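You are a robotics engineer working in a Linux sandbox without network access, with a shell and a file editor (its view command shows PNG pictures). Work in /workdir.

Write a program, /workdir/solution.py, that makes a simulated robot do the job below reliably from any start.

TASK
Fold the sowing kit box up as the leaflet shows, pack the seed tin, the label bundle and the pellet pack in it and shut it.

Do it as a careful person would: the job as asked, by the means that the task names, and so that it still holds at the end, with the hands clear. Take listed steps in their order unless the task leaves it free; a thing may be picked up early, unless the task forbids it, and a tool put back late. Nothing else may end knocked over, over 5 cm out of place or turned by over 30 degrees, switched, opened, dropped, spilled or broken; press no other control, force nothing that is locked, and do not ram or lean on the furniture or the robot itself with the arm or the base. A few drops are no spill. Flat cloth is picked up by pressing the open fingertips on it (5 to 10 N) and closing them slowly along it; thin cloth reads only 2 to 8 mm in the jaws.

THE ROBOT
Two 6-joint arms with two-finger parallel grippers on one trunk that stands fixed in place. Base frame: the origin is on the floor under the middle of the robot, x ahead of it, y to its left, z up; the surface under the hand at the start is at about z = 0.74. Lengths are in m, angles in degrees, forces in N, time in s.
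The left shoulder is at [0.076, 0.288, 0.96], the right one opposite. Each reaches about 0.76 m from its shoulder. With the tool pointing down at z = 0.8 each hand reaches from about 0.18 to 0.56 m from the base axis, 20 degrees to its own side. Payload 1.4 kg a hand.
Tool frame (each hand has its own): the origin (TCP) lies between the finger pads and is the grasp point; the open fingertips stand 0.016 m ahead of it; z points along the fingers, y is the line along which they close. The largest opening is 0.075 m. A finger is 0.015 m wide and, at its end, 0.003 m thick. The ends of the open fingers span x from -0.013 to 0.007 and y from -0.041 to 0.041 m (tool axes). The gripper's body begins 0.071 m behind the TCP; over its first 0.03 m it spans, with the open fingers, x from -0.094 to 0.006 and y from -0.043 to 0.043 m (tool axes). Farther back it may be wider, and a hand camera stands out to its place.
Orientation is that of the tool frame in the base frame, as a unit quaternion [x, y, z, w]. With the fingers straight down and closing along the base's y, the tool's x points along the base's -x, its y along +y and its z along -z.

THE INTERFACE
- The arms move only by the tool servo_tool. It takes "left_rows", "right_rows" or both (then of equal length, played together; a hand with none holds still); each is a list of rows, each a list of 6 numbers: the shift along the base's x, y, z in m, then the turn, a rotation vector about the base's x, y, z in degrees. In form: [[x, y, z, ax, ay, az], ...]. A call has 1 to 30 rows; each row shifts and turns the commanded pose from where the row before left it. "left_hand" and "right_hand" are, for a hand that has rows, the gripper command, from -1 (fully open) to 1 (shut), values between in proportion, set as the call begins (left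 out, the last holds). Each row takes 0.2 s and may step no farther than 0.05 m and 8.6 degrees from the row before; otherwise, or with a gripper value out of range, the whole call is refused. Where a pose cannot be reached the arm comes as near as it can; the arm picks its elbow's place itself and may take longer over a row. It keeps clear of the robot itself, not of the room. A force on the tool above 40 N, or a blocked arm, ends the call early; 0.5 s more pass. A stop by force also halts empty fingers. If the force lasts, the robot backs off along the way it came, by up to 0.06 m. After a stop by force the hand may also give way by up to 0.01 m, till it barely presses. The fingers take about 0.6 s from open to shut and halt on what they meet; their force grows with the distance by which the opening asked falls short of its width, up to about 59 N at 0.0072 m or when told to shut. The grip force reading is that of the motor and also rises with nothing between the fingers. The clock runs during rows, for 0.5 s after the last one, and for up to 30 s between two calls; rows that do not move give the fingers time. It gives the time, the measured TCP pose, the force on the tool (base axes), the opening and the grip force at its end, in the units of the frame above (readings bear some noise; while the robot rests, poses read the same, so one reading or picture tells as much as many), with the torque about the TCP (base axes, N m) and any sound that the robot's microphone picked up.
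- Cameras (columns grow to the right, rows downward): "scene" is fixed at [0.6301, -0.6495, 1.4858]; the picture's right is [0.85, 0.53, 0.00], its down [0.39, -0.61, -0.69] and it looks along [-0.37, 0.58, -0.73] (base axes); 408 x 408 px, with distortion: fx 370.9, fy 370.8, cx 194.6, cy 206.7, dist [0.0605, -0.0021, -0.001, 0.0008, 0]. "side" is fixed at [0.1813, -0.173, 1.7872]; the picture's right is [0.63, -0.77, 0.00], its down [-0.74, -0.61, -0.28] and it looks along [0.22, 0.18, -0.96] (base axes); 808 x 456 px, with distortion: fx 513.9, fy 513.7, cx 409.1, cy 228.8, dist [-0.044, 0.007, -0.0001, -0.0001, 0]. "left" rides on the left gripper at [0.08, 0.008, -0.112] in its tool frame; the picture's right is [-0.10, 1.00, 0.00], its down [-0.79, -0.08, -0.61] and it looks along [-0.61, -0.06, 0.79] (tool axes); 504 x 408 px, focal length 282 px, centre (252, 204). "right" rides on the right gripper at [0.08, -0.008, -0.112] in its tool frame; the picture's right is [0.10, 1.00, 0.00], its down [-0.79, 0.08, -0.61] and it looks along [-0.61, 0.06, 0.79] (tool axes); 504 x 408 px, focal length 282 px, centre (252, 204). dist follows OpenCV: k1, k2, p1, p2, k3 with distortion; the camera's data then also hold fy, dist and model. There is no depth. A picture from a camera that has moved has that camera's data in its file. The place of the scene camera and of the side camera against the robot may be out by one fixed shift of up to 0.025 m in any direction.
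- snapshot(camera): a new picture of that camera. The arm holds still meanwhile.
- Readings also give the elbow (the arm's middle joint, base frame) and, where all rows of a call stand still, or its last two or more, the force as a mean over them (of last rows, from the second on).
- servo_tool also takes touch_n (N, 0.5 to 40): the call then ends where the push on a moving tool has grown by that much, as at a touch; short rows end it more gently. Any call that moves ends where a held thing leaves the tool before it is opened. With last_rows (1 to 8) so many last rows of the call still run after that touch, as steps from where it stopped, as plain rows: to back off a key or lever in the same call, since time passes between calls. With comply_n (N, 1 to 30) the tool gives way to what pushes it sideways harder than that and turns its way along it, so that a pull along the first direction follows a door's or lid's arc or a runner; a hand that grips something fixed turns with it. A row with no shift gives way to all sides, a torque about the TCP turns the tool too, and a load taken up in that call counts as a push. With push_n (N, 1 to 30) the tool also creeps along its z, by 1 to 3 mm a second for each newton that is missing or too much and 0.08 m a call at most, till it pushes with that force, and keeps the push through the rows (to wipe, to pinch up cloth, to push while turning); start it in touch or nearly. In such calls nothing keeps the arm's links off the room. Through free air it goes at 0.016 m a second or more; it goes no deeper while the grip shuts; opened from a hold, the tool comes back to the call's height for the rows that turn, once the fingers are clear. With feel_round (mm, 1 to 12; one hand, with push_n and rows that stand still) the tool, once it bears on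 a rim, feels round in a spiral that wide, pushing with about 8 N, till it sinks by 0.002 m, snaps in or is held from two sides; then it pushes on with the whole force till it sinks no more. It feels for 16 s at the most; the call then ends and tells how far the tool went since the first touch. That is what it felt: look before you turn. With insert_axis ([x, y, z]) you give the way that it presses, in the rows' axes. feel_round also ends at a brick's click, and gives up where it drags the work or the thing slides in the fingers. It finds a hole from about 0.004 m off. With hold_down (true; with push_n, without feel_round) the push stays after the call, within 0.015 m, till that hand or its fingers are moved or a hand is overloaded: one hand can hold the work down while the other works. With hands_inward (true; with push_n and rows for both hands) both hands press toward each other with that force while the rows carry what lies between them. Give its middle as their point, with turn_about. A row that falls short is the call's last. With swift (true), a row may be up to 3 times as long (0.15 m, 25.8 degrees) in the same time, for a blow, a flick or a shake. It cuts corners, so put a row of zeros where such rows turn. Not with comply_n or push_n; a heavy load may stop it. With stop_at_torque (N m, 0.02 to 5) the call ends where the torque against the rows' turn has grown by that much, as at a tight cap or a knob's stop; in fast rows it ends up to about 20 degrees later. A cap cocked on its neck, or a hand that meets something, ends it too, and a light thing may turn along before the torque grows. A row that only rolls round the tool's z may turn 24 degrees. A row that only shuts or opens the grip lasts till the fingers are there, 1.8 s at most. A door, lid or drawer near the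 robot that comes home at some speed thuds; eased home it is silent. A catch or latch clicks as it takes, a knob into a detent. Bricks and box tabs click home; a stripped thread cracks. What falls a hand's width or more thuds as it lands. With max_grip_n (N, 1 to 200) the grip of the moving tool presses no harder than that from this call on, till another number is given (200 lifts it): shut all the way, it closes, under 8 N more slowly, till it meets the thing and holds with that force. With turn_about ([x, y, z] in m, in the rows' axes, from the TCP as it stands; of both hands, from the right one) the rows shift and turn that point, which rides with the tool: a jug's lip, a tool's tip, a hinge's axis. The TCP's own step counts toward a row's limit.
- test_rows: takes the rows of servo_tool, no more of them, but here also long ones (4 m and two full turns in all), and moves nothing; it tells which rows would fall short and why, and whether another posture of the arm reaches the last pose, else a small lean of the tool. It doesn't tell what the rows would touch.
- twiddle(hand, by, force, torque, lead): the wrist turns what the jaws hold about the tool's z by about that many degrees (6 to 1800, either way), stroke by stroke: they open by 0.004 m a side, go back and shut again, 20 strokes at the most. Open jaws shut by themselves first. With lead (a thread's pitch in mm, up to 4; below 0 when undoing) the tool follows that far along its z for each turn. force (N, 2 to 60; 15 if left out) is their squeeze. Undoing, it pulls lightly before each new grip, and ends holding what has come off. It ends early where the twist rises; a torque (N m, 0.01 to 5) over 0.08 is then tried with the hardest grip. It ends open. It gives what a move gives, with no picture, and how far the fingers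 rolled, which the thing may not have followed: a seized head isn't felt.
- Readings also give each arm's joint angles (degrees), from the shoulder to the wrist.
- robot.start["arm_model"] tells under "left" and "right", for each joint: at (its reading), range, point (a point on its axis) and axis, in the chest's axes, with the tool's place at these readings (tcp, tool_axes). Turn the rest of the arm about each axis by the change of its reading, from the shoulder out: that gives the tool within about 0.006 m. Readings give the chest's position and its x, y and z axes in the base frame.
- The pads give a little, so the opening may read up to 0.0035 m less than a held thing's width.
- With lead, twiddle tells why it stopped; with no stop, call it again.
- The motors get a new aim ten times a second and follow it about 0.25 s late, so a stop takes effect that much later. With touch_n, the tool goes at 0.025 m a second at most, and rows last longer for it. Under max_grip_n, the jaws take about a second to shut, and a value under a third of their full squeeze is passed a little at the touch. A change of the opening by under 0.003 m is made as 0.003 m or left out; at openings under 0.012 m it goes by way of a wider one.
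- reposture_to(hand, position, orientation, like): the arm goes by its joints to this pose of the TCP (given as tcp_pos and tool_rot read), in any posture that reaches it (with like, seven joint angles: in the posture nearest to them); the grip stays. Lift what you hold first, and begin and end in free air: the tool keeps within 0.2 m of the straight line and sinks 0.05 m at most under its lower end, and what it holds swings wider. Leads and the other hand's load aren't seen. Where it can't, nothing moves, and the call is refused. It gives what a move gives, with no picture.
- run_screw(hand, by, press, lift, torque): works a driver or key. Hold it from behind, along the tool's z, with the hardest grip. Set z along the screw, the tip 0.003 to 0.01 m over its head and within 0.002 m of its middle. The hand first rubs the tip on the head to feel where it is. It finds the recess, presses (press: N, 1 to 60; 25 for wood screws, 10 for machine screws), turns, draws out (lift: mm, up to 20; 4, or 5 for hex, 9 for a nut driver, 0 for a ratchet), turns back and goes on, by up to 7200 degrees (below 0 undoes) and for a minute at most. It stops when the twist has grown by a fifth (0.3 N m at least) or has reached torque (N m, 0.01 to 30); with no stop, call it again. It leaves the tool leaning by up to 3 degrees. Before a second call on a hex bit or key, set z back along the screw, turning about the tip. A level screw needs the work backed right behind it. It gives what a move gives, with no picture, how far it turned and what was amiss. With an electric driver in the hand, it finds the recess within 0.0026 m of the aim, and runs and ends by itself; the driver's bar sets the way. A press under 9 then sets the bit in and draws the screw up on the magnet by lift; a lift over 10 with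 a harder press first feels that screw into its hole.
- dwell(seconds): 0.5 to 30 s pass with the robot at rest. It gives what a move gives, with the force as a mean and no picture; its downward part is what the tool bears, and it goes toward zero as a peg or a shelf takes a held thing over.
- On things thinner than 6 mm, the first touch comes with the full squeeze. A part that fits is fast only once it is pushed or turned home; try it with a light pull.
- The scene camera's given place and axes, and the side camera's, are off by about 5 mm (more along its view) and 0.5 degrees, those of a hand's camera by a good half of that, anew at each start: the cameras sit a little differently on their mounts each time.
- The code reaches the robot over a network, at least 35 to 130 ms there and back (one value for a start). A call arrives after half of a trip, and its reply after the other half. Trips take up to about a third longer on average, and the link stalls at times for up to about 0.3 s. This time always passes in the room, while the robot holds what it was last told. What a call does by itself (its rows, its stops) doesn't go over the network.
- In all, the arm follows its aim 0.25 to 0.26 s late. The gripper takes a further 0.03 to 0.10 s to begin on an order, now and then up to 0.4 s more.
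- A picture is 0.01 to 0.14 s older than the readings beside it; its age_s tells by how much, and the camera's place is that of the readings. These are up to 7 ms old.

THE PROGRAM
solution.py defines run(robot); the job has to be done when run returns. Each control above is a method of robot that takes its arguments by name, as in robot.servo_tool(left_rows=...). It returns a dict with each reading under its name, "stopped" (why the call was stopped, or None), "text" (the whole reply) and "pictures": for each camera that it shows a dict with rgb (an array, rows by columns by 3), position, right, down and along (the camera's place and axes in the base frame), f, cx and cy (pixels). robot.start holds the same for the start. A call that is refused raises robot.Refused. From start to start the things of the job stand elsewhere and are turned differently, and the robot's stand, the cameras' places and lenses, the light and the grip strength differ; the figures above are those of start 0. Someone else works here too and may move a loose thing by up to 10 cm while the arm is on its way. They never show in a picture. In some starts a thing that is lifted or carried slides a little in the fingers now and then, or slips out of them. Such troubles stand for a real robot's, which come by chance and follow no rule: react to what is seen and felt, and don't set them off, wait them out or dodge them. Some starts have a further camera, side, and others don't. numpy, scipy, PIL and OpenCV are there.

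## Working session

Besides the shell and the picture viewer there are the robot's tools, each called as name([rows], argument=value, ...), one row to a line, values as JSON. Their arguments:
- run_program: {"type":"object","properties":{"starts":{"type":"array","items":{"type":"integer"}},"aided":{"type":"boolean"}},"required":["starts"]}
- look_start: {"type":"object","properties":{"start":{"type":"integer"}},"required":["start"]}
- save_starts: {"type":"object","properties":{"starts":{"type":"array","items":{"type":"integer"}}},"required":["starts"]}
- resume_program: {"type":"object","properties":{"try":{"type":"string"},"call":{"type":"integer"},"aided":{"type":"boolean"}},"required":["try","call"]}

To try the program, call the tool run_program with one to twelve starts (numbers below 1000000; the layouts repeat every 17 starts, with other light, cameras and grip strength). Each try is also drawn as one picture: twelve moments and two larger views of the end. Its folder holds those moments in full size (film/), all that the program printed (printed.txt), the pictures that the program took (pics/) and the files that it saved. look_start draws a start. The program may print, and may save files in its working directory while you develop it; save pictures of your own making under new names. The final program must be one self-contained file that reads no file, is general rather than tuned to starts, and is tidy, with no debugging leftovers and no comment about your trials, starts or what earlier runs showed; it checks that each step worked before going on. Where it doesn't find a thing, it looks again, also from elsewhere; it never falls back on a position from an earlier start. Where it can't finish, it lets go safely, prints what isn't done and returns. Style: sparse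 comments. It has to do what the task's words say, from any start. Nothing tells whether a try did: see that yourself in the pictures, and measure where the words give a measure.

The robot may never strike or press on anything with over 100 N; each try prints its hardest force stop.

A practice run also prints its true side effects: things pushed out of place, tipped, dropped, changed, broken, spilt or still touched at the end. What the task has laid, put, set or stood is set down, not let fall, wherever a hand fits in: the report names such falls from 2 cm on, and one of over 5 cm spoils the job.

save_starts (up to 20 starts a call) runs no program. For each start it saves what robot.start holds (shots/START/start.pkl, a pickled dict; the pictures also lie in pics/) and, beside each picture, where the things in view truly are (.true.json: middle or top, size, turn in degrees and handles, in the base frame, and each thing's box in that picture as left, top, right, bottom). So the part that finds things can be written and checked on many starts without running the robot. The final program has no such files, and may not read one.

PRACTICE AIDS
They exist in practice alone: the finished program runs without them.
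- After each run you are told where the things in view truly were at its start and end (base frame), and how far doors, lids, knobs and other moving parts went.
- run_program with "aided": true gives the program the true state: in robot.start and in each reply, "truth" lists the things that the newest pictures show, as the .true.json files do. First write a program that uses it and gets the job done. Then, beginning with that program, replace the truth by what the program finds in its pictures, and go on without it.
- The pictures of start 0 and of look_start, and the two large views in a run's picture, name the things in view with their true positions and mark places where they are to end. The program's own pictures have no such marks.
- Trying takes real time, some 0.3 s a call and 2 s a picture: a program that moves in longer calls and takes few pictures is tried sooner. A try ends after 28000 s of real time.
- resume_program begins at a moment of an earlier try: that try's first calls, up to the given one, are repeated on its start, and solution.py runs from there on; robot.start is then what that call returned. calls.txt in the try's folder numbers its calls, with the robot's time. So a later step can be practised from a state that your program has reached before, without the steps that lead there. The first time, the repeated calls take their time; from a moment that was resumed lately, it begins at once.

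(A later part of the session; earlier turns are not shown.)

```bash
cd /workdir && cat src/g_lid.py src/h_items.py
```

```text
    def drags(self, hand, spots, states, press):
        """Ways to keep a fingertip on a spot of the card while the box moves through these states."""
        R, corner = UPRIGHT, LOWEST
        found = []
        for spot in spots:
            keep, room, joints = np.arange(len(R)), np.full(len(R), 20.0), np.zeros((len(R), len(states), 6))
            for k, box in enumerate(states):
                axes = rot(EZ, box.yaw - states[0].yaw) @ R[keep]
                joints[keep, k], margin = ik(hand, box.world(vec(*spot, CARD)) - apply(axes, corner[keep]), axes)
                keep, margin = keep[margin > 6], margin[margin > 6]
                room[keep] = np.minimum.reduce([room[keep], margin - 3, self.rooms(hand, joints[keep, k], 0, raised([box]))])
                keep = keep[room[keep] > 2]
            found += [(worth(room[i]) - 8 * (1 + R[i, 2, 2]), joints[i], spot, R[i], corner[i]) for i in keep]
        return sorted(found, key=lambda f: -f[0])[:150]

    def shift(self, goal, spots, press=7):
        """Slides the box over the table under a fingertip of each hand."""
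        arms, box = self.arms, self.box
        start = vec(box.x, box.y, box.yaw)
        way = vec(*(goal[:2] - start[:2]), wrap(goal[2] - box.yaw))
        count = int(max(np.linalg.norm(way[:2]) / 0.02, abs(way[2]) / 5)) + 3
        states = [Box(*(start + t * way), box.angles) for t in np.linspace(0, 1, count)]
        left, right = found = [self.drags(h, spots, [Box(*(start + t * way), box.angles) for t in (0, 0.33, 0.67, 1)], press) for h in HANDS]
        if not left or not right:
            raise OutOfReach('no way to slide the box')
        spheres = [arm_spheres(h, vec(*[f[1] for f in fs]), 0) for h, fs in zip(HANDS, found)]
        gaps = np.min([sphere_gap(spheres[0][:, k], spheres[1][:, k]) for k in range(4)], axis=0)
        span = np.linalg.norm(vec(*[f[2] for f in left])[:, None] - vec(*[f[2] for f in right]), axis=-1)
        score = worth(500 * gaps - 8) + vec(*[f[0] for f in left])[:, None] + [f[0] for f in right] + 60 * np.minimum(span, 0.2)
        score[span < 0.09] = -np.inf
        if score.max() == -np.inf:
            raise OutOfReach('no way to slide the box')
        chosen = {h: fs[i][2:] for h, fs, i in zip(HANDS, found, np.unravel_index(np.argmax(score), score.shape))}
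        say('shift', round(score.max(), 1), *[f'{h} {c[0]} {fmt(-c[1][:, 2], 2)}' for h, c in chosen.items()])
        for hand in HANDS:
            self.park(hand)
        local = {}
        for hand, (spot, R, corner) in chosen.items():
            self.hold(hand, box.world(vec(*spot, CARD)), R, corner, press)
            local[hand] = np.r_[box.local(self.held_at)[:2], CARD]
        lead = {h: np.zeros(3) for h in HANDS}
        for state in states[1:] + states[-1:] * 2:
            turn = rot(EZ, state.yaw - box.yaw)
            arms.run({h: [solve(h, state.world(local[h]) + lead[h], turn @ R, corner, -press * EZ)] for h, (_, R, corner) in chosen.items()}, step=0.015)
            for hand, (_, _, corner) in chosen.items():
                lead[hand] = np.clip(lead[hand] + 0.5 * (state.world(local[hand]) - arms.point(hand, corner)) * (1, 1, 0), -0.04, 0.04)
        self.box, self.holder = states[-1], None
        places = {h: np.r_[arms.point(h, corner)[:2], TABLE + CARD] for h, (_, _, corner) in chosen.items()}
        arms.run({h: [solve(h, places[h] + z * EZ, turn @ R, corner) for z in (0, 0.02, 0.07)] for h, (_, R, corner) in chosen.items()}, step=0.02)

    def nose_works(self, outward, places, forces, states, skip, tilts, hands=HANDS):
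        """The ways to lead shut fingers along places with the hand leant outward."""
        swing, tilt, spin = grid((-30, -15, 0, 15, 30), tilts, range(0, 360, 30))
        R, works = self.box.axes @ leaning(outward + swing, tilt, spin), []
        for hand in hands:
            q, margin = ik(hand, places[:, None] - R @ NOSE, R)
            for i in np.flatnonzero(margin.min(0) > 4):
                aims = solve(hand, places, R[i], NOSE, forces)
                room = min(min(self.rooms(hand, a, 0, s.slabs(skip)) for a, s in zip(q[:, i], states)), margin[:, i].min(), joint_room(aims).min() + 4, 20)
                cost = 0.1 * abs(swing[i]) + 0.3 * abs(tilt[i] - tilts[0]) + 5 * max(-R[i, 2, 0], 0)
                works.append((room, cost, hand, q[:, i], aims, 0, (hand, R[i], q[:, i])))
        return works

    def on_panel(self, states, name, ys):
        return vec(*[s.frames()[name][0] @ (0, y, 0) + s.frames()[name][1] for s, y in zip(states, ys)])

    def push_lid(self, states, places, forces, holds):
        path = [a[::10] for a in (places, forces, states)]
        works = self.nose_works(90, *path, ['back wall', 'lid', 'lid flap'], (58, 50, 66))
        (hand, R, q), stance, score = self.pair(works, holds, path[2], 12, forces[-1], 'the lid')
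        say('lid', round(score, 1), hand, fmt(-R[:, 2] @ self.box.axes, 2), fmt(R[:, 0] @ self.box.axes, 2), 'hold', stance[0], fmt(self.box.local(stance[1]) * 1e3), fmt(-stance[2][:, 2] @ self.box.axes, 2))
        self.take_hold(stance)
        behind = self.box.axes[:, 1]
        clear = max(behind @ (self.on_panel(states[:1], 'lid flap', [0.31])[0] - places[0]), 0) + 0.008
        self.travel(hand, solve(hand, places[0] + clear * behind + 0.04 * EZ, R, NOSE), 0)
        self.arms.move(hand, solve(hand, places[0] + clear * behind, R, NOSE), step=0.02)
        self.arms.settle(hand, places[0] + 0.01 * behind, R, NOSE, 0.003)
        axes, points = np.tile(R, (len(places), 1, 1)), np.tile(NOSE, (len(places), 1))
        self.follow(hand, places[:61], axes, points, forces, limit=10, stride=0.025)
        at = self.follow(hand, places[60:], axes, points, forces[60:], limit=11, stride=0.009)
        return hand, R, at

    def lift_lid(self, holds):
        """Carries the lid up by its flap, so that it stays off the table."""
        arms, angles = self.arms, self.box.angles
        total = np.linspace(angles['back wall'] + angles['lid'], 63, 61)
        states = [self.box.but(back_wall=0.53 * a, lid=0.47 * a) for a in total]
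        places = self.on_panel(states, 'lid flap', 0 * total + 0.286)
        rolls, widths = np.minimum(angles['lid flap'] - 88 + total, 18), 0 * total + 0.003
        points, forces = np.tile(TIP * EZ, (61, 1)), np.c_[0 * total, -sind(total), cosd(total)] @ self.box.axes.T
        path = [a[::10] for a in (states, places, rolls, points, widths + 0.02, forces)]
        (hand, flip, lean, q), stance, score = self.pair(self.astride_works(EY, *path, ['lid', 'lid flap']), holds, path[0], 10, forces[30], 'the lid')
        say('lid', round(score, 1), hand, flip, lean, 'hold', stance[0], fmt(self.box.local(stance[1]) * 1e3), fmt(-stance[2][:, 2] @ self.box.axes, 2))
        self.take_hold(stance)
        R, point = self.astride_tool(EY, rolls, points, flip, lean)
        self.travel(hand, solve(hand, places[0] - 0.07 * R[0][:, 2], R[0], point[0]), 0.03)
        arms.settle(hand, places[0], R[0], point[0], 0.003)
        say('jaws', arms.jaws(hand, 0, 14))
        at = self.follow(hand, places, R, point, forces, limit=9, stride=0.03)
        back = np.arange(at, min(at - 1, 13), -6)
        self.bear(hand, [solve(hand, places[k], R[k], point[k]) for k in back], np.zeros(3), step=0.025)
        arms.jaws(hand, 0.04)
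        k = back[-1]
        arms.move(hand, solve(hand, places[k] - 0.07 * R[k][:, 2], R[k], point[k]))
        self.box = self.box.but(back_wall=7, lid=14)

    def raise_back(self, holds):
        """Gets under the lid, goes down it to its crease and pushes the back wall up against the ears."""
        angles, t = self.box.angles, np.linspace(0, 3, 91)
        wall = np.interp(t, (0, 1, 1.5, 2, 3), (angles['back wall'], 26, 10, 6, 93))
        lid = np.interp(t, (0, 1, 1.5, 2, 2.4), (angles['lid'], 44, 60, 57, 29))
        states = [self.box.but(back_wall=a, lid=b) for a, b in zip(wall, lid)]
        places = self.on_panel(states, 'lid', np.interp(t, (1, 2), (0.25, 0.1275))) - np.interp(t, (0, 0.5), (0.012, 0))[:, None] * EZ
        places[60:] = self.on_panel(states[60:], 'back wall', np.interp(wall[60:], (6, 40, 70), (0.127, 0.124, 0.117)))
        places[:, 2] = np.maximum(places[:, 2], TABLE + 0.005)
        forces = vec(*[0.8 * self.pushing(s, ['back wall' if k >= 60 else 'lid'], p) for k, (s, p) in enumerate(zip(states, places))])
        forces[45:60] = np.linspace(forces[45], forces[60], 15)
        forces[57:72] -= 2.5 * self.box.axes[:, 1]
        hand, R, at = self.push_lid(states, places, forces, holds)
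        back = vec(*[self.box.world((0, y, z)) for y, z in ((0.1, 0.04), (0.14, 0.035), (0.19, 0.06), (0.22, 0.1))])
        self.bear(hand, solve(hand, back, R, NOSE), np.zeros(3), step=0.025)
        self.box = self.box.but(back_wall=34, lid=24)

    def shut_lid(self):
        """One hand's open fingers hold the back wall up and the lid half down; the other tucks the flap in."""
        arms, box = self.arms, self.box
        angles, behind, width = box.angles, box.axes[:, 1], 0.048
        t = np.linspace(0, 1, 41)
        wall, lid = np.interp(t, (0, 0.8), (angles['back wall'], 91)), np.interp(t, (0, 0.8, 1), (angles['lid'], max(angles['lid'], 46), 60))
        rising = [box.but(back_wall=a, lid=b) for a, b in zip(wall, lid)]
        places, rolls = self.on_panel(rising, 'lid', 0 * t + 0.164), np.interp(lid, (46, 62), (-57, -44))
        forces = np.interp(t, (0, 0.8), (1, 4.5))[:, None] * -behind - np.interp(t, (0.4, 1), (0, 2))[:, None] * EZ
        tucking = [box.but(back_wall=87, lid=a, lid_flap=b) for a, b in zip(64 + 6 * t, np.interp(t, (0, 1), (angles['lid flap'], 106)))]
        spots = self.on_panel(tucking, 'lid flap', 0 * t + 0.293) - 0.002 * vec(*[s.frames()['lid flap'][0][:, 2] for s in tucking])
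        pushes = vec(*[0.8 * self.pushing(s, ['lid flap'], p) for s, p in zip(tucking, spots)])
        stop = box.world(vec(0, -0.08, 0.036))
        upper, lower = np.tile((0, -width / 2 - 0.0015, TIP), (41, 1)), vec(0, width / 2 + 0.0015, TIP)
        backs = self.astride_works(EY, *[a[::10] for a in (rising, places, rolls, upper, 0 * t + width, 2 * forces)], list(PANELS))
        fronts = self.nose_works(270, np.r_[[stop], spots[::10]], np.r_[[6 * behind], pushes[::10]], rising[:1] + tucking[::10], list(PANELS), (52, 45, 58))
        options = [(worth(a[0]) + worth(b[0]) - a[1] - b[1], a[6], b[6]) for a in backs for b in fronts if a[2] != b[2] and min(a[0], b[0]) > 0]
        if not options:
            raise OutOfReach('no way to reach the lid with both hands')
        score, (hand, flip, lean, _), (other, axes, _) = max(options, key=lambda o: o[0])
        say('shut', round(score, 1), hand, flip, lean, other, fmt(-axes[:, 2] @ box.axes, 2), fmt(axes[:, 0] @ box.axes, 2))
        R, point = self.astride_tool(EY, rolls, upper, flip, lean)
        self.park(hand)
        self.travel(other, solve(other, stop - 0.03 * behind + 0.04 * EZ, axes, NOSE), 0)
        lead = arms.settle(other, stop - 0.006 * behind, axes, NOSE, 0.002)
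        self.holder, self.held_at = (other, stop + lead, axes, NOSE, 0), stop
        self.travel(hand, solve(hand, places[0] + 0.08 * behind + 0.04 * EZ, R[0], point[0]), width)
        arms.move(hand, solve(hand, places[0] + 0.05 * behind, R[0], point[0]), step=0.02)
        arms.settle(hand, places[0] + 0.012 * behind, R[0], point[0], 0.002)
        self.follow(hand, places, R, point, forces, limit=11, stride=0.012, share=1.0)
        tool, tip = self.astride_tool(EY, rolls[-1], lower, flip, lean)
        place, shift = arms.point(hand, tip), self.slid()
        self.bear(hand, [solve(hand, place, tool, tip, -3 * EZ)], np.zeros(3))
        start = spots[0] + 0.012 * EZ - 0.008 * behind
        arms.move(other, [solve(other, p + shift, axes, NOSE) for p in (stop - 0.04 * behind, start - 0.04 * behind)], step=0.02)
        self.holder, self.held_at = (hand, place, tool, tip, 3), place - shift
        arms.settle(other, start + self.slid(), axes, NOSE, 0.003)
        self.follow(other, spots, np.tile(axes, (41, 1, 1)), np.tile(NOSE, (41, 1)), pushes, limit=16, stride=0.009, share=1.0)
        here = arms.point(other, NOSE)
        lead = arms.aimed(other) - solve(other, here, axes, NOSE)

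        def closing(roll, force):
            (tool, low), (_, high) = (self.astride_tool(EY, roll, p, flip, lean) for p in (lower, upper[0]))
            return solve(hand, place + tool @ (high - low), tool, high, force)

        for roll, press, sink in ((-38, 6, 0.007), (-32, 8, 0.014), (-27, 9, 0.021)):
            arms.run({hand: [closing(roll, -press * EZ - 4 * behind)], other: [solve(other, here - sink * EZ, axes, NOSE) + lead]}, step=0.008)
        here = arms.point(other, NOSE)
        top = box.world(vec(0, -0.05, 0.053)) + self.slid()
        arms.run({hand: [closing(-25, -9 * EZ - behind)], other: [solve(other, here + d, axes, NOSE) for d in (0 * EZ, -0.015 * behind + 0.003 * EZ, -0.02 * behind + 0.05 * EZ)]}, step=0.015)
        arms.move(other, solve(other, top + 0.05 * EZ, axes, NOSE), step=0.015)
        for press in (1, 4, 8):
            arms.move(other, solve(other, top, axes, NOSE, -press * EZ), step=0.012)
        self.holder = None
        tool, tip = self.astride_tool(EY, -20, lower, flip, lean)
        arms.move(hand, [solve(hand, place + d, tool, tip) for d in (0 * EZ, 0.01 * behind + 0.01 * EZ, 0.02 * behind + 0.08 * EZ)])
        arms.move(other, [solve(other, top + z * EZ, axes, NOSE) for z in (0, 0.02, 0.08)], step=0.012)
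        self.box = box.but(back_wall=88, lid=94, lid_flap=86, left_lid_wing=92, right_lid_wing=92)

    def grasps(self, item):
        """Ways to take a thing across its width: the tool's axes in its frame and the tool's point at its middle."""
        turn, lean, flip = grid(range(0, 180, 20) if item.round else [0], (0, 15, -15, 30, -30, 40, -40, 48, -48), (1, -1))
        R = vec(*[rot(EZ, t) @ astride(EY, 0, a, f) for t, a, f in zip(turn, lean, flip)])
        depth = (0.008 - 0.0055 * np.abs(sind(lean))) / cosd(lean)
        return R, np.c_[0 * lean - 0.001, 0 * lean, TIP - depth], np.abs(lean)

    def plan_carry(self, item, goals):
        """The best hand, grasp and goal. Goals are (cost, place, yaw)."""
        costs, places, yaws = map(np.array, zip(*goals))
        R, points, leans = self.grasps(item)
        slabs, best, result = raised([self.box]), -np.inf, None

        def merits(hand, q, margin, width):
            return worth(np.minimum(margin - 3, self.rooms(hand, q, width, slabs)))

        for hand in HANDS:
            axes = rot(EZ, item.yaw) @ R
            start = merits(hand, *ik(hand, item.place + GRASP - apply(axes, points), axes), min(item.size[1] + 0.03, WIDE)) - 0.2 * leans
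            for i in np.argsort(-start)[:24]:
                if start[i] + 20 - costs.min() <= best:
                    break
                turns = wrap(yaws - item.yaw)
                axes = rot(EZ, yaws) @ R[i]
                q, margin = ik(hand, places + GRASP - axes @ points[i], axes)
                k = np.argsort(np.where(margin > 6, costs + 0.02 * np.abs(turns), np.inf))[:80]
                total = start[i] + merits(hand, q[k], margin[k], item.size[1] + 0.012) - costs[k] - 0.02 * np.abs(turns[k])
                if total.max() > best:
                    best, n = total.max(), k[np.argmax(total)]
                    result = hand, R[i], points[i], Item(item.name, places[n], yaws[n])
        return result

    def carry_path(self, hand, item, goal, R, point):
        """The lowest way from where a thing lies to above its goal."""
        heights, slabs = vec(0.012, 0.036, 0.064, 0.09, 0.13, 0.19), raised([self.box])
        things = slabs + [other.slab() for name, other in self.items.items() if name != item.name]
        across = unit(np.cross(goal.place - item.place, EZ) + 1e-6)
        vias = [(item.place + goal.place) / 2 + d * across for d in (0, -0.07, 0.07, -0.14, 0.14)]
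        vias += [self.box.world(vec(x, y, 0)) for x, y in ((-0.14, 0), (0.14, 0), (0, -0.14), (-0.15, 0.08), (0.15, 0.08))]
        best, result, turn = np.inf, None, wrap(goal.yaw - item.yaw)
        for via, turn in itertools.product(vias, (turn, turn - 360 * np.sign(turn))[:1 + (abs(turn) > 90)]):
            knots = [item.place, via, goal.place]
            way = np.vstack([np.linspace(a, b, int(np.linalg.norm(b - a) / 0.012) + 8) for a, b in zip(knots, knots[1:])])
            frames = rot(EZ, item.yaw + turn * np.minimum(np.linspace(0, 1.3, len(way)), 1))[:, None]
            places = way[:, None] * (1, 1, 0) + (TABLE + heights[:, None]) * EZ
            q, margin = ik(hand, places + GRASP - frames @ R @ point, frames @ R)
            load = places[..., None, :] + item.outline() @ np.swapaxes(frames, -1, -2)
            free = (margin > 2) & (self.rooms(hand, q, item.size[1], slabs) > 0) & (slab_gap(load, things) > 0.011)
            free &= self.leaflet.gap(np.concatenate([load, 0 * load[..., :1]], -1)) > 0.01
            level = np.maximum.accumulate(np.r_[free.argmax(1)[1:], free[-1].argmax()])
            cost = (heights[level] + 0.02).sum() * np.linalg.norm(np.diff(way, axis=0), axis=1).mean()
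            if free[np.arange(len(way)), level].all() and cost < best:
                best, result = cost, q[np.arange(len(way)), level]
        if result is None:
            raise OutOfReach(f'no way to carry the {item.name}')
        return result

    def carry(self, name, goals):
        arms, item = self.arms, self.items[name]
        self.taken = name
        plan = self.plan_carry(item, goals)
        if plan is None:
            return self.pull(item)
        hand, R, point, goal = plan
        say('carry', name, hand, fmt(-(rot(EZ, item.yaw) @ R)[:, 2], 2), 'to', fmt(goal.place * 1e3, 0), round(goal.yaw))
        self.carry_path(hand, item, goal, R, point)
        self.park(OTHER[hand])
        axes, width = rot(EZ, item.yaw) @ R, item.size[1]
        self.travel(hand, moved(hand, solve(hand, item.place + GRASP, axes, point), 0.08 * EZ), min(width + 0.035, WIDE))
        item = self.look_again(hand, item)
        axes, path = rot(EZ, item.yaw) @ R, self.carry_path(hand, item, goal, R, point)
        lead = arms.settle(hand, item.place + GRASP + 0.025 * EZ, axes, point, 0.002)
        arms.move(hand, solve(hand, item.place + GRASP + lead, axes, point), step=0.01)
        lead = arms.settle(hand, item.place + GRASP, axes, point, 0.002, lead)
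        held = arms.jaws(hand, 0, GRIP)
        say('  held', round(held * 1e3, 1))
        if abs(held - width) > 0.007:
            raise Trouble(f'the {name} is not in the jaws')
        axes = rot(EZ, goal.yaw) @ R
        arms.move(hand, path, step=0.025, carry=True)
        above = np.r_[goal.place[:2], fk(hand, path[-1])[0][2] + (axes @ point)[2]]
        lead = arms.settle(hand, above, axes, point, 0.002, carry=True)
        arms.move(hand, solve(hand, goal.place + GRASP + lead + 0.008 * EZ, axes, point), step=0.012, carry=True)
        lead = arms.settle(hand, goal.place + GRASP + 0.005 * EZ, axes, point, 0.002, lead, carry=True)
        arms.move(hand, solve(hand, goal.place + GRASP + lead, axes, point, -2 * EZ), step=0.005)
        self.items[name] = goal
        arms.jaws(hand, held + 0.012)
        here = solve(hand, arms.point(hand, point), axes, point)
        arms.move(hand, [moved(hand, here, h * EZ) for h in (0.02, 0.05, 0.08)], step=0.02)

    def look_again(self, hand, item):
        """Makes sure, from just above it, that a thing still lies where it was seen."""
        self.arms.move(hand, [self.arms.aimed(hand)])
        seen = self.find([self.eyes.take(hand)], item.name)
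        if seen is None:
            del self.items[item.name]
            raise Trouble(f'the {item.name} is gone')
        seen.yaw = item.yaw + (0 if item.round else wrap(seen.yaw - item.yaw, 180))
        self.items[item.name] = seen
        if np.linalg.norm(seen.place - item.place) > 0.025 or abs(seen.yaw - item.yaw) > 15:
            raise Trouble(f'the {item.name} has moved')
        return seen

    def pull(self, item):
        """Draws a thing that cannot be grasped where it lies toward a hand, under a fingertip."""
        arms, options = self.arms, []
        swing, tilt, spin = grid((-20, 0, 20), (0, 20, 35, 45, 52, 58, 63), range(0, 360, 30))
        for hand, along, bearing in itertools.product(HANDS, (0, -0.25, 0.25), (0, -30, 30, -60, 60)):
            place = Item(item.name, item.place, item.yaw).place + item.size[2] * EZ + along * item.size[0] * rot(EZ, item.yaw)[:, 0]
            toward = np.degrees(np.arctan2(*(shoulder(hand) - place)[1::-1]))
            way = np.linspace(0, 0.1, 4)[:, None] * rot(EZ, toward + bearing)[:, 0]
            others = [other.slab() for other in self.items.values() if other.name != item.name] + self.box.slabs()
            if slab_gap((item.points() + way[1:, None]).reshape(-1, 3), others) > 0.005:
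                R = leaning(toward + swing, tilt, spin)
                q, margin = ik(hand, (place + way)[:, None] - R @ NOSE, R)
                keywords = dict(width=0, slabs=raised([self.box]), other=arm_spheres(OTHER[hand], PARK[OTHER[hand]], WIDE))
                options += [(0.1 * (tilt[i] + abs(bearing)) + 20 * abs(along), hand, q[:, i], margin[:, i].min(), keywords,
                             (hand, R[i], place, way[-1])) for i in range(len(R))]
        hand, R, place, way = self.choose(options, 'the ' + item.name)
        say('pull', item.name, hand, fmt(-R[:, 2], 2), fmt(place * 1e3, 0), fmt(way * 1e3, 0))
        point = vec(low_corner(R), 0, TIP)
        self.park(OTHER[hand])
        self.travel(hand, moved(hand, solve(hand, place, R, point), 0.05 * EZ), 0)
        lead = arms.settle(hand, place + 0.008 * EZ, R, point, 0.003)
        arms.move(hand, [solve(hand, place + lead + t * way, R, point, -3 * EZ) for t in np.linspace(0, 1, 6)], step=0.01)
        arms.move(hand, [solve(hand, place + way + h * EZ, R, point) for h in (0.01, 0.06)], step=0.02)
        self.items[item.name] = Item(item.name, item.place + way, item.yaw)

    def workspace(self):
        """Points that the blank covers on its way home, with those that the fingers need round it there."""
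        box, home = self.box, self.home
        way = vec(home.x - box.x, home.y - box.y, wrap(home.yaw - box.yaw))
        card = np.vstack([MARKS[name][0][::3] for name in PANELS] + [MARKS[name][2] for name in PANELS])
        around = grid(np.arange(-0.14, 0.15, 0.02), np.arange(-0.19, 0.34, 0.02), [0]).T
        return np.vstack([Box(*(vec(box.x, box.y, box.yaw) + t * way)).world(card) for t in np.linspace(0, 1, 8)] + [home.world(around)])

    def on_table(self, points):
        """How far inside the table's edge each point lies."""
        return -(points[..., :2] @ self.table[:, :2].T + self.table[:, 2]).max(-1)

    def in_the_way(self, item):
        return cdist(item.points()[:, :2], self.workspace()[:, :2]).min() < 0.012

    def put_aside(self, name):
        item, workspace, goals = self.items[name], self.workspace()[:, :2], []
        others = np.vstack([other.points()[:, :2] for other in self.items.values() if other.name != name] + [[[0, 0]]])
        for x, y, yaw in grid(np.arange(0.24, 0.62, 0.02), np.arange(-0.5, 0.51, 0.02), (0, 90)[:2 - item.round]).T:
            there = Item(name, (x, y, TABLE), yaw)
            points = there.points()[:16]
            if self.on_table(points).min() > 0.015 and cdist(points[:, :2], others).min() > 0.04:
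                room = cdist(points[:, :2], workspace).min()
                reach = min(np.linalg.norm((there.place - shoulder(h))[:2]) for h in HANDS)
                if room > 0.022:
                    cost = 15 * np.linalg.norm(there.place - item.place) + 150 * (max(0.04 - room, 0) + max(reach - 0.46, 0))
                    cost += 25 * np.linalg.norm(there.place - self.home.world(vec(0, 0, 0)))
                    goals += [(cost, there.place, yaw + a) for a in (range(0, 360, 45) if item.round else (0, 180))]
        if not goals:
            raise OutOfReach(f'no place to put the {name} aside')
        self.carry(name, goals)

    def packed(self, name):
        return name in self.items and (np.abs(self.box.local(self.items[name].place)[:2]) < 0.072).all()

    def pack(self, name):
        item, (x, y, yaw), goals = self.items[name], PLACES[name], []
        inside = [other.slab() for other in self.items.values() if other.name != name]
        for dx, dy, turn in grid((0, -0.03, 0.03, -0.06, 0.06), (0, -0.03, 0.03, -0.06), range(0, 360, 30 if item.round else 90)).T:
            there = Item(name, self.box.world(vec(x + dx, y + dy, CARD)), self.box.yaw + yaw + turn)
            if (np.abs(self.box.local(there.points())[:, :2]) < (0.07, 0.064)).all() and slab_gap(there.points(), inside) > 0.002:
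                goals.append((500 * np.hypot(dx, dy) + 30 * (not item.round and turn % 180 > 0), there.place, there.yaw))
        if not goals:
            raise OutOfReach(f'no place in the box for the {name}')
        self.carry(name, goals)
```

```bash
cd /workdir && cat src/i_look.py src/j_main.py dev/shim.py
```

```text
    def view(self, hand, target, azimuth, elevation, distance, heading=0, width=0):
        """Takes a picture of a place from about this direction."""
        swing, rise, share, spin = grid((0, -15, 15, -30, 30), (0, -8, 8, 16), (1, 0.9, 0.8, 0.7), range(-45, 46, 15))
        frame = leaning(azimuth + swing, 90 - elevation - rise, heading + spin)
        R = frame @ rot(EY, 21)
        q, margin = ik(hand, target - frame[..., 2] * (distance * share)[:, None] - R @ self.eyes.mounts[hand][0], R)
        cost = 0.15 * np.abs(swing) + 0.4 * np.abs(rise) + 40 * (1 - share) + 0.1 * np.abs(spin)
        keywords = dict(width=WIDE, slabs=self.box.slabs(), tip=-0.1)
        q = self.choose([(c, hand, a[None], m + 8 * (m > 6), keywords, a) for c, a, m in zip(cost, q, margin)], 'a viewpoint')
        self.travel(hand, q, width, rest=2)
        return self.eyes.take(hand)

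    def find(self, views, name):
        def allowed(place):
            return self.on_table(place) > -0.04 and self.leaflet.gap(np.r_[place, 0][None]) > 0

        return self.eyes.spot(views, name, self.box, allowed)

    def note_items(self, views):
        for name in SIZES:
            seen = self.find(views, name)
            if seen:
                self.items[name] = seen
            elif name in self.items and not self.packed(name):
                uv = [(v, v.project(self.items[name].points(0.6)[16:])) for v in views]
                if any(sample(v.table.astype('f4'), at).mean() > 0.7 for v, at in uv):
                    del self.items[name]

    def survey(self):
        """Finds the blank, the errors of arms and cameras, the table, the leaflet and the things."""
        eyes, views = self.eyes, []
        for hand in HANDS:
            self.park(OTHER[hand])
            y = 0.04 + 0.2 * SIDE[hand]
            first = View(hand, self.arms.robot.start['pictures'][hand], eyes.mounts[hand], WIDE, np.zeros(2, 'f4'))
            views += [self.view(hand, vec(0.44, y, TABLE), 180, 65, 0.45, 0, WIDE), self.view(hand, vec(0.56, y, TABLE), 180, 55, 0.52, 0, WIDE)]
            eyes.sight_fingers(views[-2:] + [first])
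            views += [self.view(hand, vec(0.4, y + d, TABLE), 180, 82, 0.4, heading) for d, heading in ((0.08, 80), (-0.08, -80))]
        for view in views:
            eyes.place(view)
        self.box, score = eyes.locate(views[::4] + views[2::4], self.box, (0.16, 0.3), 180, 0.02)
        say('locate', round(score, 2))
        self.park('left')
        views.append(self.view('right', self.box.world(vec(0, 0.02, 0)), -110, 55, 0.42, 45))
        self.box = eyes.calibrate(views[:4] + views[:3:-1], self.box)
        self.table = find_table(views, self.box)
        self.leaflet = find_leaflet(views) or self.leaflet
        self.note_items(views)
        self.home = self.homes()[0]

    def homes(self):
        """Poses in which both hands get at all of the box, and no flap ends just at the table's edge."""
        yaw, y = (0, -0.04) if abs(self.box.yaw) < 90 else (180, 0.06)
        xs = np.arange(0.1, 0.45, 0.002)
        near = xs[np.argmax(self.on_table(np.c_[xs, 0 * xs + y]) > 0)]
        x = max(near + 0.15, 0.385) if near < 0.28 else max(near + 0.1, 0.385)
        return [Box(x + dx, y + dy, yaw + turn) for dx, dy, turn in ((0, 0, 0), (0, 0.03, 0), (-0.012, -0.02, 0), (0, 0, 10), (0, 0, -10))]

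    def calibrate(self):
        """Refines the errors of arms and cameras where the work is done."""
        views = []
        for hand in HANDS:
            self.park(OTHER[hand])
            middle = self.box.world(vec(0, 0.06, 0)) + 0.08 * SIDE[hand] * EY
            for azimuth, elevation, distance, heading in ((180, 70, 0.38, 0), (100, 55, 0.3, -70), (-110, 65, 0.3, 70), (150, 80, 0.27, 0)):
                views.append(self.view(hand, middle, SIDE[hand] * azimuth, elevation, distance, SIDE[hand] * heading))
        self.box, self.calibrated = self.eyes.calibrate(views, self.box), True

    def look(self, changed=(), loose=()):
        """Finds the box, these creases and the things anew."""
        self.let_go()
        self.taken = None
        names = list(changed) + list(loose) or list(PANELS)
        corners = np.vstack([self.box.corners(n) for c in names for n in family(c)])
        target = (corners.min(0) + corners.max(0)) / 2
        views = []
        for hand in sorted(HANDS, key=lambda h: self.arms.pose(h)[0][2]):
            views.append(self.view(hand, target, 125 * SIDE[hand], 52, 0.4))
        self.box = self.eyes.track(views, self.box, list(changed), list(loose))
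        self.note_items(views)

    def search(self, name):
        """Looks all over the table for a thing."""
        for hand, x, y, heading in (('right', 0.5, -0.2, 0), ('right', 0.4, -0.25, 80), ('right', 0.62, -0.15, -40), ('right', 0.35, -0.1, -80),
                                    ('left', 0.45, 0.2, 0), ('left', 0.4, 0.35, 80), ('left', 0.55, 0.05, -60)):
            self.park(OTHER[hand])
            self.note_items([self.view(hand, vec(x, y, TABLE), 180, 90 - 70 * (x - 0.2), 0.45, heading)])
            if name in self.items:
                return

    def go_home(self):
        flat = [n for n in self.box.flat() if n != 'wall top']
        spots = [s for n, s in DRAG_SPOTS if n in flat and self.on_table(vec(self.box.world(vec(*s, 0)), self.home.world(vec(*s, 0)))).min() > 0.012]
        self.shift(vec(self.home.x, self.home.y, self.home.yaw), spots)

    def astray(self):
        return max(abs(self.box.x - self.home.x) / 0.006, abs(self.box.y - self.home.y) / 0.015, abs(wrap(self.box.yaw - self.home.yaw)) / 3)

    def steps(self):
        """What is still to do, in order: what it is called, the action, the creases it changes and those it may stir."""
        a, do = self.box.angles, functools.partial
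        sides = [('left', -1), ('right', 1)]
        walls = ['left side', 'right side']
        rolled = a['front wall'] > 80 and a['wall top'] + a['inner wall'] > 160
        if a['back wall'] + a['lid'] > 170:
            return
        for name in SIZES:
            if name not in self.items:
                yield f'find the {name}', do(self.search, name), None, None
            if not self.packed(name) and a['lid'] < 8 and self.in_the_way(self.items[name]):
                yield f'put the {name} aside', do(self.put_aside, name), [], []
        if self.astray() > (4 if self.calibrated else 1) and a['lid'] < 8:
            yield 'slide the box within reach', self.go_home, [], []
        if not self.calibrated:
            yield 'measure the blank', self.calibrate, None, None
        if not rolled:
            for name in walls:
                if a[name] < 11:
                    yield f'lift the {name}', do(self.lift_edge, name, [0, 0.03, -0.03]), [name], []
            for word, s in sides:
                name, holds = f'{word} side', [(s * x, y) for y in (0.03, -0.03, 0.06, -0.06, 0.1, -0.1) for x in (-0.01, -0.04)]
                if a[name] < 65:
                    yield f'fold the {name} up', do(self.fold_over, name, 168, [0, 0.03, -0.03], holds), family(name), []
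            if a['wall top'] + a['inner wall'] < 11:
                yield 'lift the inner wall', do(self.lift_edge, 'inner wall', [0, 0.02, -0.02]), ['inner wall'], FRONT[:1]
            for end, holds in (('front', [(0, 0.06), (0, 0.1), (0, 0.15), (0, 0.2)]), ('back', [(0, -0.1), (0, -0.15)])):
                for word, _ in sides:
                    name = f'{word} {end} ear'
                    if a[name] < 62:
                        yield f'turn the {name} in', do(self.fold_ear, name, 155, holds), [name], [f'{word} side']
            for stage in ('before', 'after'):
                for name in walls:
                    if a[name] < 84:
                        yield f'push the {name} upright', do(self.right_side, name, INSIDE + [(0, 0.15), (0, -0.1)]), [], family(name)
                if a['front wall'] < 30:
                    yield 'fold the front wall up', do(self.raise_front, INSIDE), ['front wall', 'inner wall'], walls
            yield 'roll the front wall over the ears', do(self.roll_front, INSIDE), FRONT, walls
        if not self.seated:
            yield 'click the tabs home', self.seat_front, [], FRONT
        if a['back wall'] + a['lid'] < 12:
            for word, s in sides:
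                name = f'{word} lid wing'
                if a[name] < 11:
                    yield f'lift the {name}', do(self.lift_edge, name, [-s * 0.013, s * 0.012]), [name], []
            if a['lid flap'] < 11:
                yield 'lift the lid flap', do(self.lift_edge, 'lid flap', [0, 0.02, -0.02]), ['lid flap'], []
            for word, s in sides:
                name, holds = f'{word} lid wing', [(s * x, y) for y in (0.135, 0.16, 0.11) for x in (-0.06, -0.035, 0)]
                if a[name] < 90:
                    yield f'fold the {name} in', do(self.fold_over, name, 176, [-s * 0.013, s * 0.012], holds), [name], []
            if a['lid flap'] < 45:
                yield 'fold the lid flap in', do(self.fold_over, 'lid flap', 120, [0, 0.03, -0.03], [(0, 0.14), (0, 0.16), (0, 0.11)]), ['lid flap'], []
            yield 'lift the lid', do(self.lift_lid, FLOOR), ['back wall', 'lid'], ['lid flap']
        if a['back wall'] < 22:
            yield 'fold the back wall up', do(self.raise_back, FLOOR), ['back wall', 'lid'], ['lid flap']
        for name in SIZES:
            if not self.packed(name):
                yield f'pack the {name}', do(self.pack, name), [], ['base']
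        yield 'shut the lid', self.shut_lid, ['back wall', 'lid'], ['lid flap']

    def recover(self):
        """Lets go of whatever the hands hold and takes them up out of the way."""
        arms = self.arms
        arms.fleeing, self.holder = True, None
        for hand in HANDS:
            with contextlib.suppress(Trouble):
                q = arms.joints(hand)
                p, R = fk(hand, q)
                arms.move(hand, q, step=0.02)
                if arms.reading[hand + '_grip_force'] > 4 and arms.width(hand) > 0.002:
                    arms.jaws(hand, min(arms.width(hand) + 0.012, WIDE))
                if p[2] < TABLE + 0.12:
                    back = moved(hand, q, -0.05 * R[:, 2])
                    arms.move(hand, [back, moved(hand, back, 0.05 * EZ)], step=0.015)
        for hand in HANDS:
            with contextlib.suppress(Trouble):
                self.park(hand)
        arms.fleeing = False

    def work(self):
        self.survey()
        tries = collections.Counter()
        while step := next(self.steps(), None):
            self.doing, action, changed, loose = step
            tries[self.doing] += 1
            if tries[self.doing] > 6:
                raise Trouble('six tries failed')
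            say('STEP', self.doing, tries[self.doing])
            try:
                action()
            except OutOfReach as trouble:
                say('REACH', trouble)
                if self.astray() < 1:
                    self.home = self.homes()[tries[self.doing] % 5]
                self.go_home()
                changed, loose = [], []
            except Trouble as trouble:
                say('TROUBLE', trouble)
                self.recover()
            if changed is not None:
                self.look(changed, [n for n in loose if n != 'base'])
        for hand in HANDS:
            self.park(hand)


def run(robot):
    job = Job(robot)
    try:
        job.work()
    except Trouble as trouble:
        job.recover()
        print(f'Not done: could not {job.doing} ({trouble}), nor what follows it.')


import pickle, time
from PIL import Image
np.set_printoptions(precision=4, suppress=True, linewidth=170)
OFF0 = {'left': np.array([-0.6, -0.09, 0.01, -0.27, 2.12, -2.8]), 'right': np.array([0.29, 0.12, 0.14, 0.64, -1.96, -2.59])}
_f = None
MOCK = globals().get('MOCK', False)
STATE = pickle.loads(STATE_BYTES) if STATE_BYTES else None
def say(*a):
    global _f
    if _f is None: _f = open('out.txt', 'w')
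    print(*a, file=_f, flush=True)
def fmt(v, n=1): return '[' + ' '.join(f'{x:.{n}f}' for x in v) + ']'
SHORT = {n: ''.join(w[0] for w in n.split()).upper() for n in PANELS}
class Spy:
    def __init__(s, robot):
        s.robot = robot; s.start = robot.start; s.Refused = robot.Refused; s.n = 0; s.truth = {}; s.fresh = {}; s.job = None; s.log = []; s.last = robot.start; s.verbose = True; s.note(robot.start); s.prev = ''
        s.aim = {h: (np.array(s.start[h + '_tcp_pos']), Rot.from_quat(s.start[h + '_tool_rot']).as_matrix()) for h in HANDS}; s.states = {}
        if STATE: s.n = STATE['n']; s.aim = dict(STATE['aim']); s.truth = {**STATE['truth'], **s.truth}
    def keep(s):
        j = s.job
        s.pics = pickle.dumps({h: {k: v for k, v in s.start['pictures'][h].items() if k != 'rgb'} for h in HANDS})
        pickle.dump(dict(n=s.n, aim=dict(s.aim), truth=dict(s.truth), holder=j.holder, held_at=j.held_at, pictures=s.pics, job=plain(j),
                         reading={k: v for k, v in s.last.items() if k not in ('pictures', 'text', 'truth')}), open('states.pkl', 'ab'))
    def note(s, r):
        t = r.get('truth')
        if t: s.fresh = {x['name'].replace('sowing kit box ', ''): x for x in t}; s.truth.update(s.fresh)
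    def box(s):
        b = s.truth['sowing kit box']; c = b['centre']
        A = [(PANELS[k][1][:2], np.array(s.fresh[k]['pivot'][:2]) - c[:2]) for k in ('left side', 'right side', 'back wall', 'front wall') if k in s.fresh]
        y2 = np.degrees(np.arctan2(sum(a[0] * b[1] - a[1] * b[0] for a, b in A), sum(a @ b for a, b in A))) if A else b['yaw']
        return Box(c[0], c[1], b['yaw'] + 0.5 * np.clip(wrap(y2 - b['yaw']), -1, 1), {n: s.truth[n]['now'] if n in s.truth and n != 'base' else 0.0 for n in PANELS})
    def state(s):
        if 'sowing kit box' not in s.truth: return ''
        b = s.box(); t = s.truth['sowing kit box']['tilt']
        return f'box {b.x*1e3:.0f} {b.y*1e3:.0f} {b.yaw:.1f}' + (f' tilt{t}' if t else ''), {SHORT[n]: round(a) for n, a in b.angles.items()}
    def servo_tool(s, **k):
        r = s.robot.servo_tool(**k); s.n += 1; s.note(r); s.last = r
        for h in HANDS:
            if True:
                p, R = s.aim[h]
                for row in k.get(h + '_rows', []): p = p + row[:3]; R = Rot.from_rotvec(row[3:], degrees=True).as_matrix() @ R
                s.aim[h] = (np.array(r[h + '_tcp_pos']), Rot.from_quat(r[h + '_tool_rot']).as_matrix()) if r['stopped'] else (p, R)
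        s.keep()
        odd = [f'{k}: {str(v)[:90]}' for k, v in r.items() if k not in s.start and 'joints allow' not in k and 'mean force' not in k and 'so far' not in k]
        if s.verbose or odd:
            o = f'#{s.n}'; st = s.state()
            for h in HANDS:
                if h + '_rows' in k and s.job:
                    a = s.job.arms; a.reading = r; b = s.box() if st else s.job.box
                    o += f" {h[0].upper()}{fmt(b.local(a.point(h, NOSE)) * 1e3, 0) if b else ''} w{r[h + '_width'] * 1e3:.0f} f{fmt(-np.array(r[h + '_force']) @ (b.axes if b else np.eye(3)), 0)}"
            if st:
                if s.prev:
                    o += ' ' + ' '.join(f'{n}={a}' for n, a in st[1].items() if a != s.prev[1][n]) + (' ' + st[0] if st[0] != s.prev[0] else '')
                s.prev = st
            if any('would meet' in x for x in odd):
                a = s.job.arms; P = {}
                for h in HANDS:
                    p, R = a.aim[h]
                    for row in k.get(h + '_rows', []): p = p + row[:3]; R = Rot.from_rotvec(row[3:], degrees=True).as_matrix() @ R
                    P[h] = arm_spheres(h, ik(h, p, R)[0], a.width(h))
                odd.append(f'GAP {sphere_gap(*P.values()):.3f} trunk {min(trunk_gap(x) for x in P.values()):.3f}')
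            say(o, *odd)
        return r
    def reposture_to(s, hand, position, orientation):
        r = s.robot.reposture_to(hand=hand, position=position, orientation=orientation); s.n += 1; s.note(r); s.last = r
        s.aim[hand] = np.array(position), Rot.from_quat(orientation).as_matrix(); s.keep()
        say(f'#{s.n} reposture', hand, fmt((np.array(r[hand + '_tcp_pos']) - position) * 1e3), r['stopped']); return r
    def snapshot(s, camera):
        r = s.robot.snapshot(camera=camera); s.n += 1; s.note(r); s.shot = r; s.keep(); return r
    def photo(s, camera, name):
        r = s.snapshot(camera); Image.fromarray(r['pictures'][camera]['rgb']).save(name + '.png')
        s.log.append((camera, name, {k: v for k, v in {**s.last, **r}.items() if k != 'text'})); pickle.dump(s.log, open('log.pkl', 'wb'))
    def summary(s):
        st = s.state(); say('==', st[0], ' '.join(f'{n}={a}' for n, a in st[1].items() if a))
OPT = dict(trust=True, until=None, verbose=True)
def plain(j):
    e = j.eyes
    return dict(box=(j.box.x, j.box.y, j.box.yaw, dict(j.box.angles)), home=j.home and (j.home.x, j.home.y, j.home.yaw), table=j.table,
                leaflet=(j.leaflet.middle - j.leaflet.half * j.leaflet.axes[:, 1], j.leaflet.middle + j.leaflet.half * j.leaflet.axes[:, 1]),
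                items={n: (i.place, i.yaw) for n, i in j.items.items()}, flags=(j.seated, j.calibrated), offset=dict(j.arms.offset),
                eyes=(e.rig, e.known, e.certainty, dict(e.tints), e.mounts), adrift=dict(j.arms.adrift))
def restore(j, d):
    j.box = Box(*d['box']); j.home = d['home'] and Box(*d['home']); j.table = d['table']; j.leaflet = Leaflet(*d['leaflet'])
    j.items = {n: Item(n, *v) for n, v in d['items'].items()}; j.seated, j.calibrated = d['flags']; j.arms.offset = dict(d['offset'])
    e = j.eyes; e.rig, e.known, e.certainty, e.tints, e.mounts = d['eyes']; j.arms.adrift = dict(d['adrift'])
def record(kind, **k):
    pickle.dump(dict(kind=kind, **k), open('rec.pkl', 'ab'))
class Stop(Exception): pass
class DevJob(Job):
    def __init__(j, robot):
        j.spy = spy = Spy(robot); spy.verbose = OPT['verbose']; j.shots = []; j.seen = {}
        if STATE and 'left' not in spy.start.get('pictures', {}) or STATE: spy.start = {**spy.start, 'pictures': pickle.loads(STATE['pictures'])}
        Job.__init__(j, spy); spy.job = j
        if MOCK: robot.job = j
        take = j.eyes.take
        def taking(hand):
            v = take(hand); r = spy.shot; p = dict(r['pictures'][hand]); p['rgb'] = cv2.imencode('.png', np.asarray(p['rgb']))[1].tobytes()
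            j.shots.append((hand, p, j.arms.width(hand))); j.seen.update(spy.fresh if r.get('truth') else {}); return v
        j.eyes.take = taking
        if STATE: restore(j, STATE['job']); j.arms.aim = dict(STATE['aim']); j.holder = STATE['holder']; j.held_at = STATE['held_at']
    def noted(j, kind, fn, *a, **extra):
        j.shots, j.seen = [], {}; before = plain(j); t = time.process_time()
        try: return fn(j, *a)
        finally:
            record(kind, n=j.spy.n, doing=j.doing, before=before, after=plain(j), shots=j.shots, truth=dict(j.spy.truth), seen=list(j.seen), **extra)
            b = j.box; o = f'{kind.upper()} #{j.spy.n} t{j.spy.last["t"]:.0f} cpu{time.process_time() - t:.1f} box {b.x*1e3:.0f} {b.y*1e3:.0f} {b.yaw:.1f}'
            if 'sowing kit box' in j.spy.truth:
                T = j.spy.box(); o += f' err {(b.x-T.x)*1e3:.1f} {(b.y-T.y)*1e3:.1f} {wrap(b.yaw-T.yaw):.1f}'
                o += ' ' + ' '.join(f"{SHORT[n]}={T.angles[n]:.0f}" + ('' if n in j.seen else '?') + (f'({b.angles[n]-T.angles[n]:+.0f})' if abs(b.angles[n]-T.angles[n]) > 1.5 else '') for n in PANELS if max(abs(T.angles[n]), abs(b.angles[n])) > 1.5)
                for n, i in j.items.items():
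                    if n in j.seen and (kind != 'look' or np.linalg.norm(i.place[:2] - j.seen[n]['centre'][:2]) > 0.006): o += f" {n[-6:]}{fmt((i.place[:2] - j.seen[n]['centre'][:2]) * 1e3, 0)}" + ('' if i.round else f"{wrap(i.yaw - j.seen[n]['yaw'], 180):.0f}")
                if OPT['trust'] and kind == 'look' and not MOCK: j.box = b.bent({n: T.angles[n] for n in PANELS if n in j.seen})
            else: o += ' ' + ' '.join(f'{SHORT[n]}={a:.0f}' for n, a in b.angles.items() if abs(a) > 1.5)
            say(o, *[f'MISSING {n}' for n in SIZES if n not in j.items]); j.spy.keep()
    def survey(j):
        if STATE: return
        j.noted('survey', Job.survey); d = plain(j)
        xs = np.arange(0.1, 0.45, 0.002); ys = np.arange(-0.7, 0, 0.002)
        say('  leaflet', *[fmt(p[:2], 3) for p in d['leaflet']], 'near', round(xs[np.argmax(j.on_table(np.c_[xs, 0 * xs]) > 0)], 3), 'right', round(ys[np.argmax(j.on_table(np.c_[0 * ys + 0.42, ys]) > 0)], 3), 'home', fmt(d['home'], 3), 'rig', *[fmt(r[:6]) for r in j.eyes.rig.reshape(2, 12)])
    def calibrate(j):
        j.noted('calibrate', Job.calibrate); say('  rig', *[fmt(r) for r in j.eyes.rig.reshape(2, 12)])
    def look(j, changed=(), loose=()): j.noted('look', Job.look, changed, loose, changed=list(changed), loose=list(loose))
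    def look_again(j, hand, item): return j.noted('hover', Job.look_again, hand, item, name=item.name)
    def search(j, name): j.noted('search', Job.search, name, name=name)
    def steps(j):
        for step in Job.steps(j):
            if OPT['until'] and re.search(OPT['until'], step[0]): raise Stop
            yield step
def run(robot):
    job = DevJob(robot)
    try: job.work(); say('DONE')
    except Stop: say('STOPPED')
    except Trouble as trouble:
        say('FAILED', job.doing, trouble); job.recover()
    except Exception:
        import traceback; say('CRASH', traceback.format_exc())
        if MOCK: raise
```

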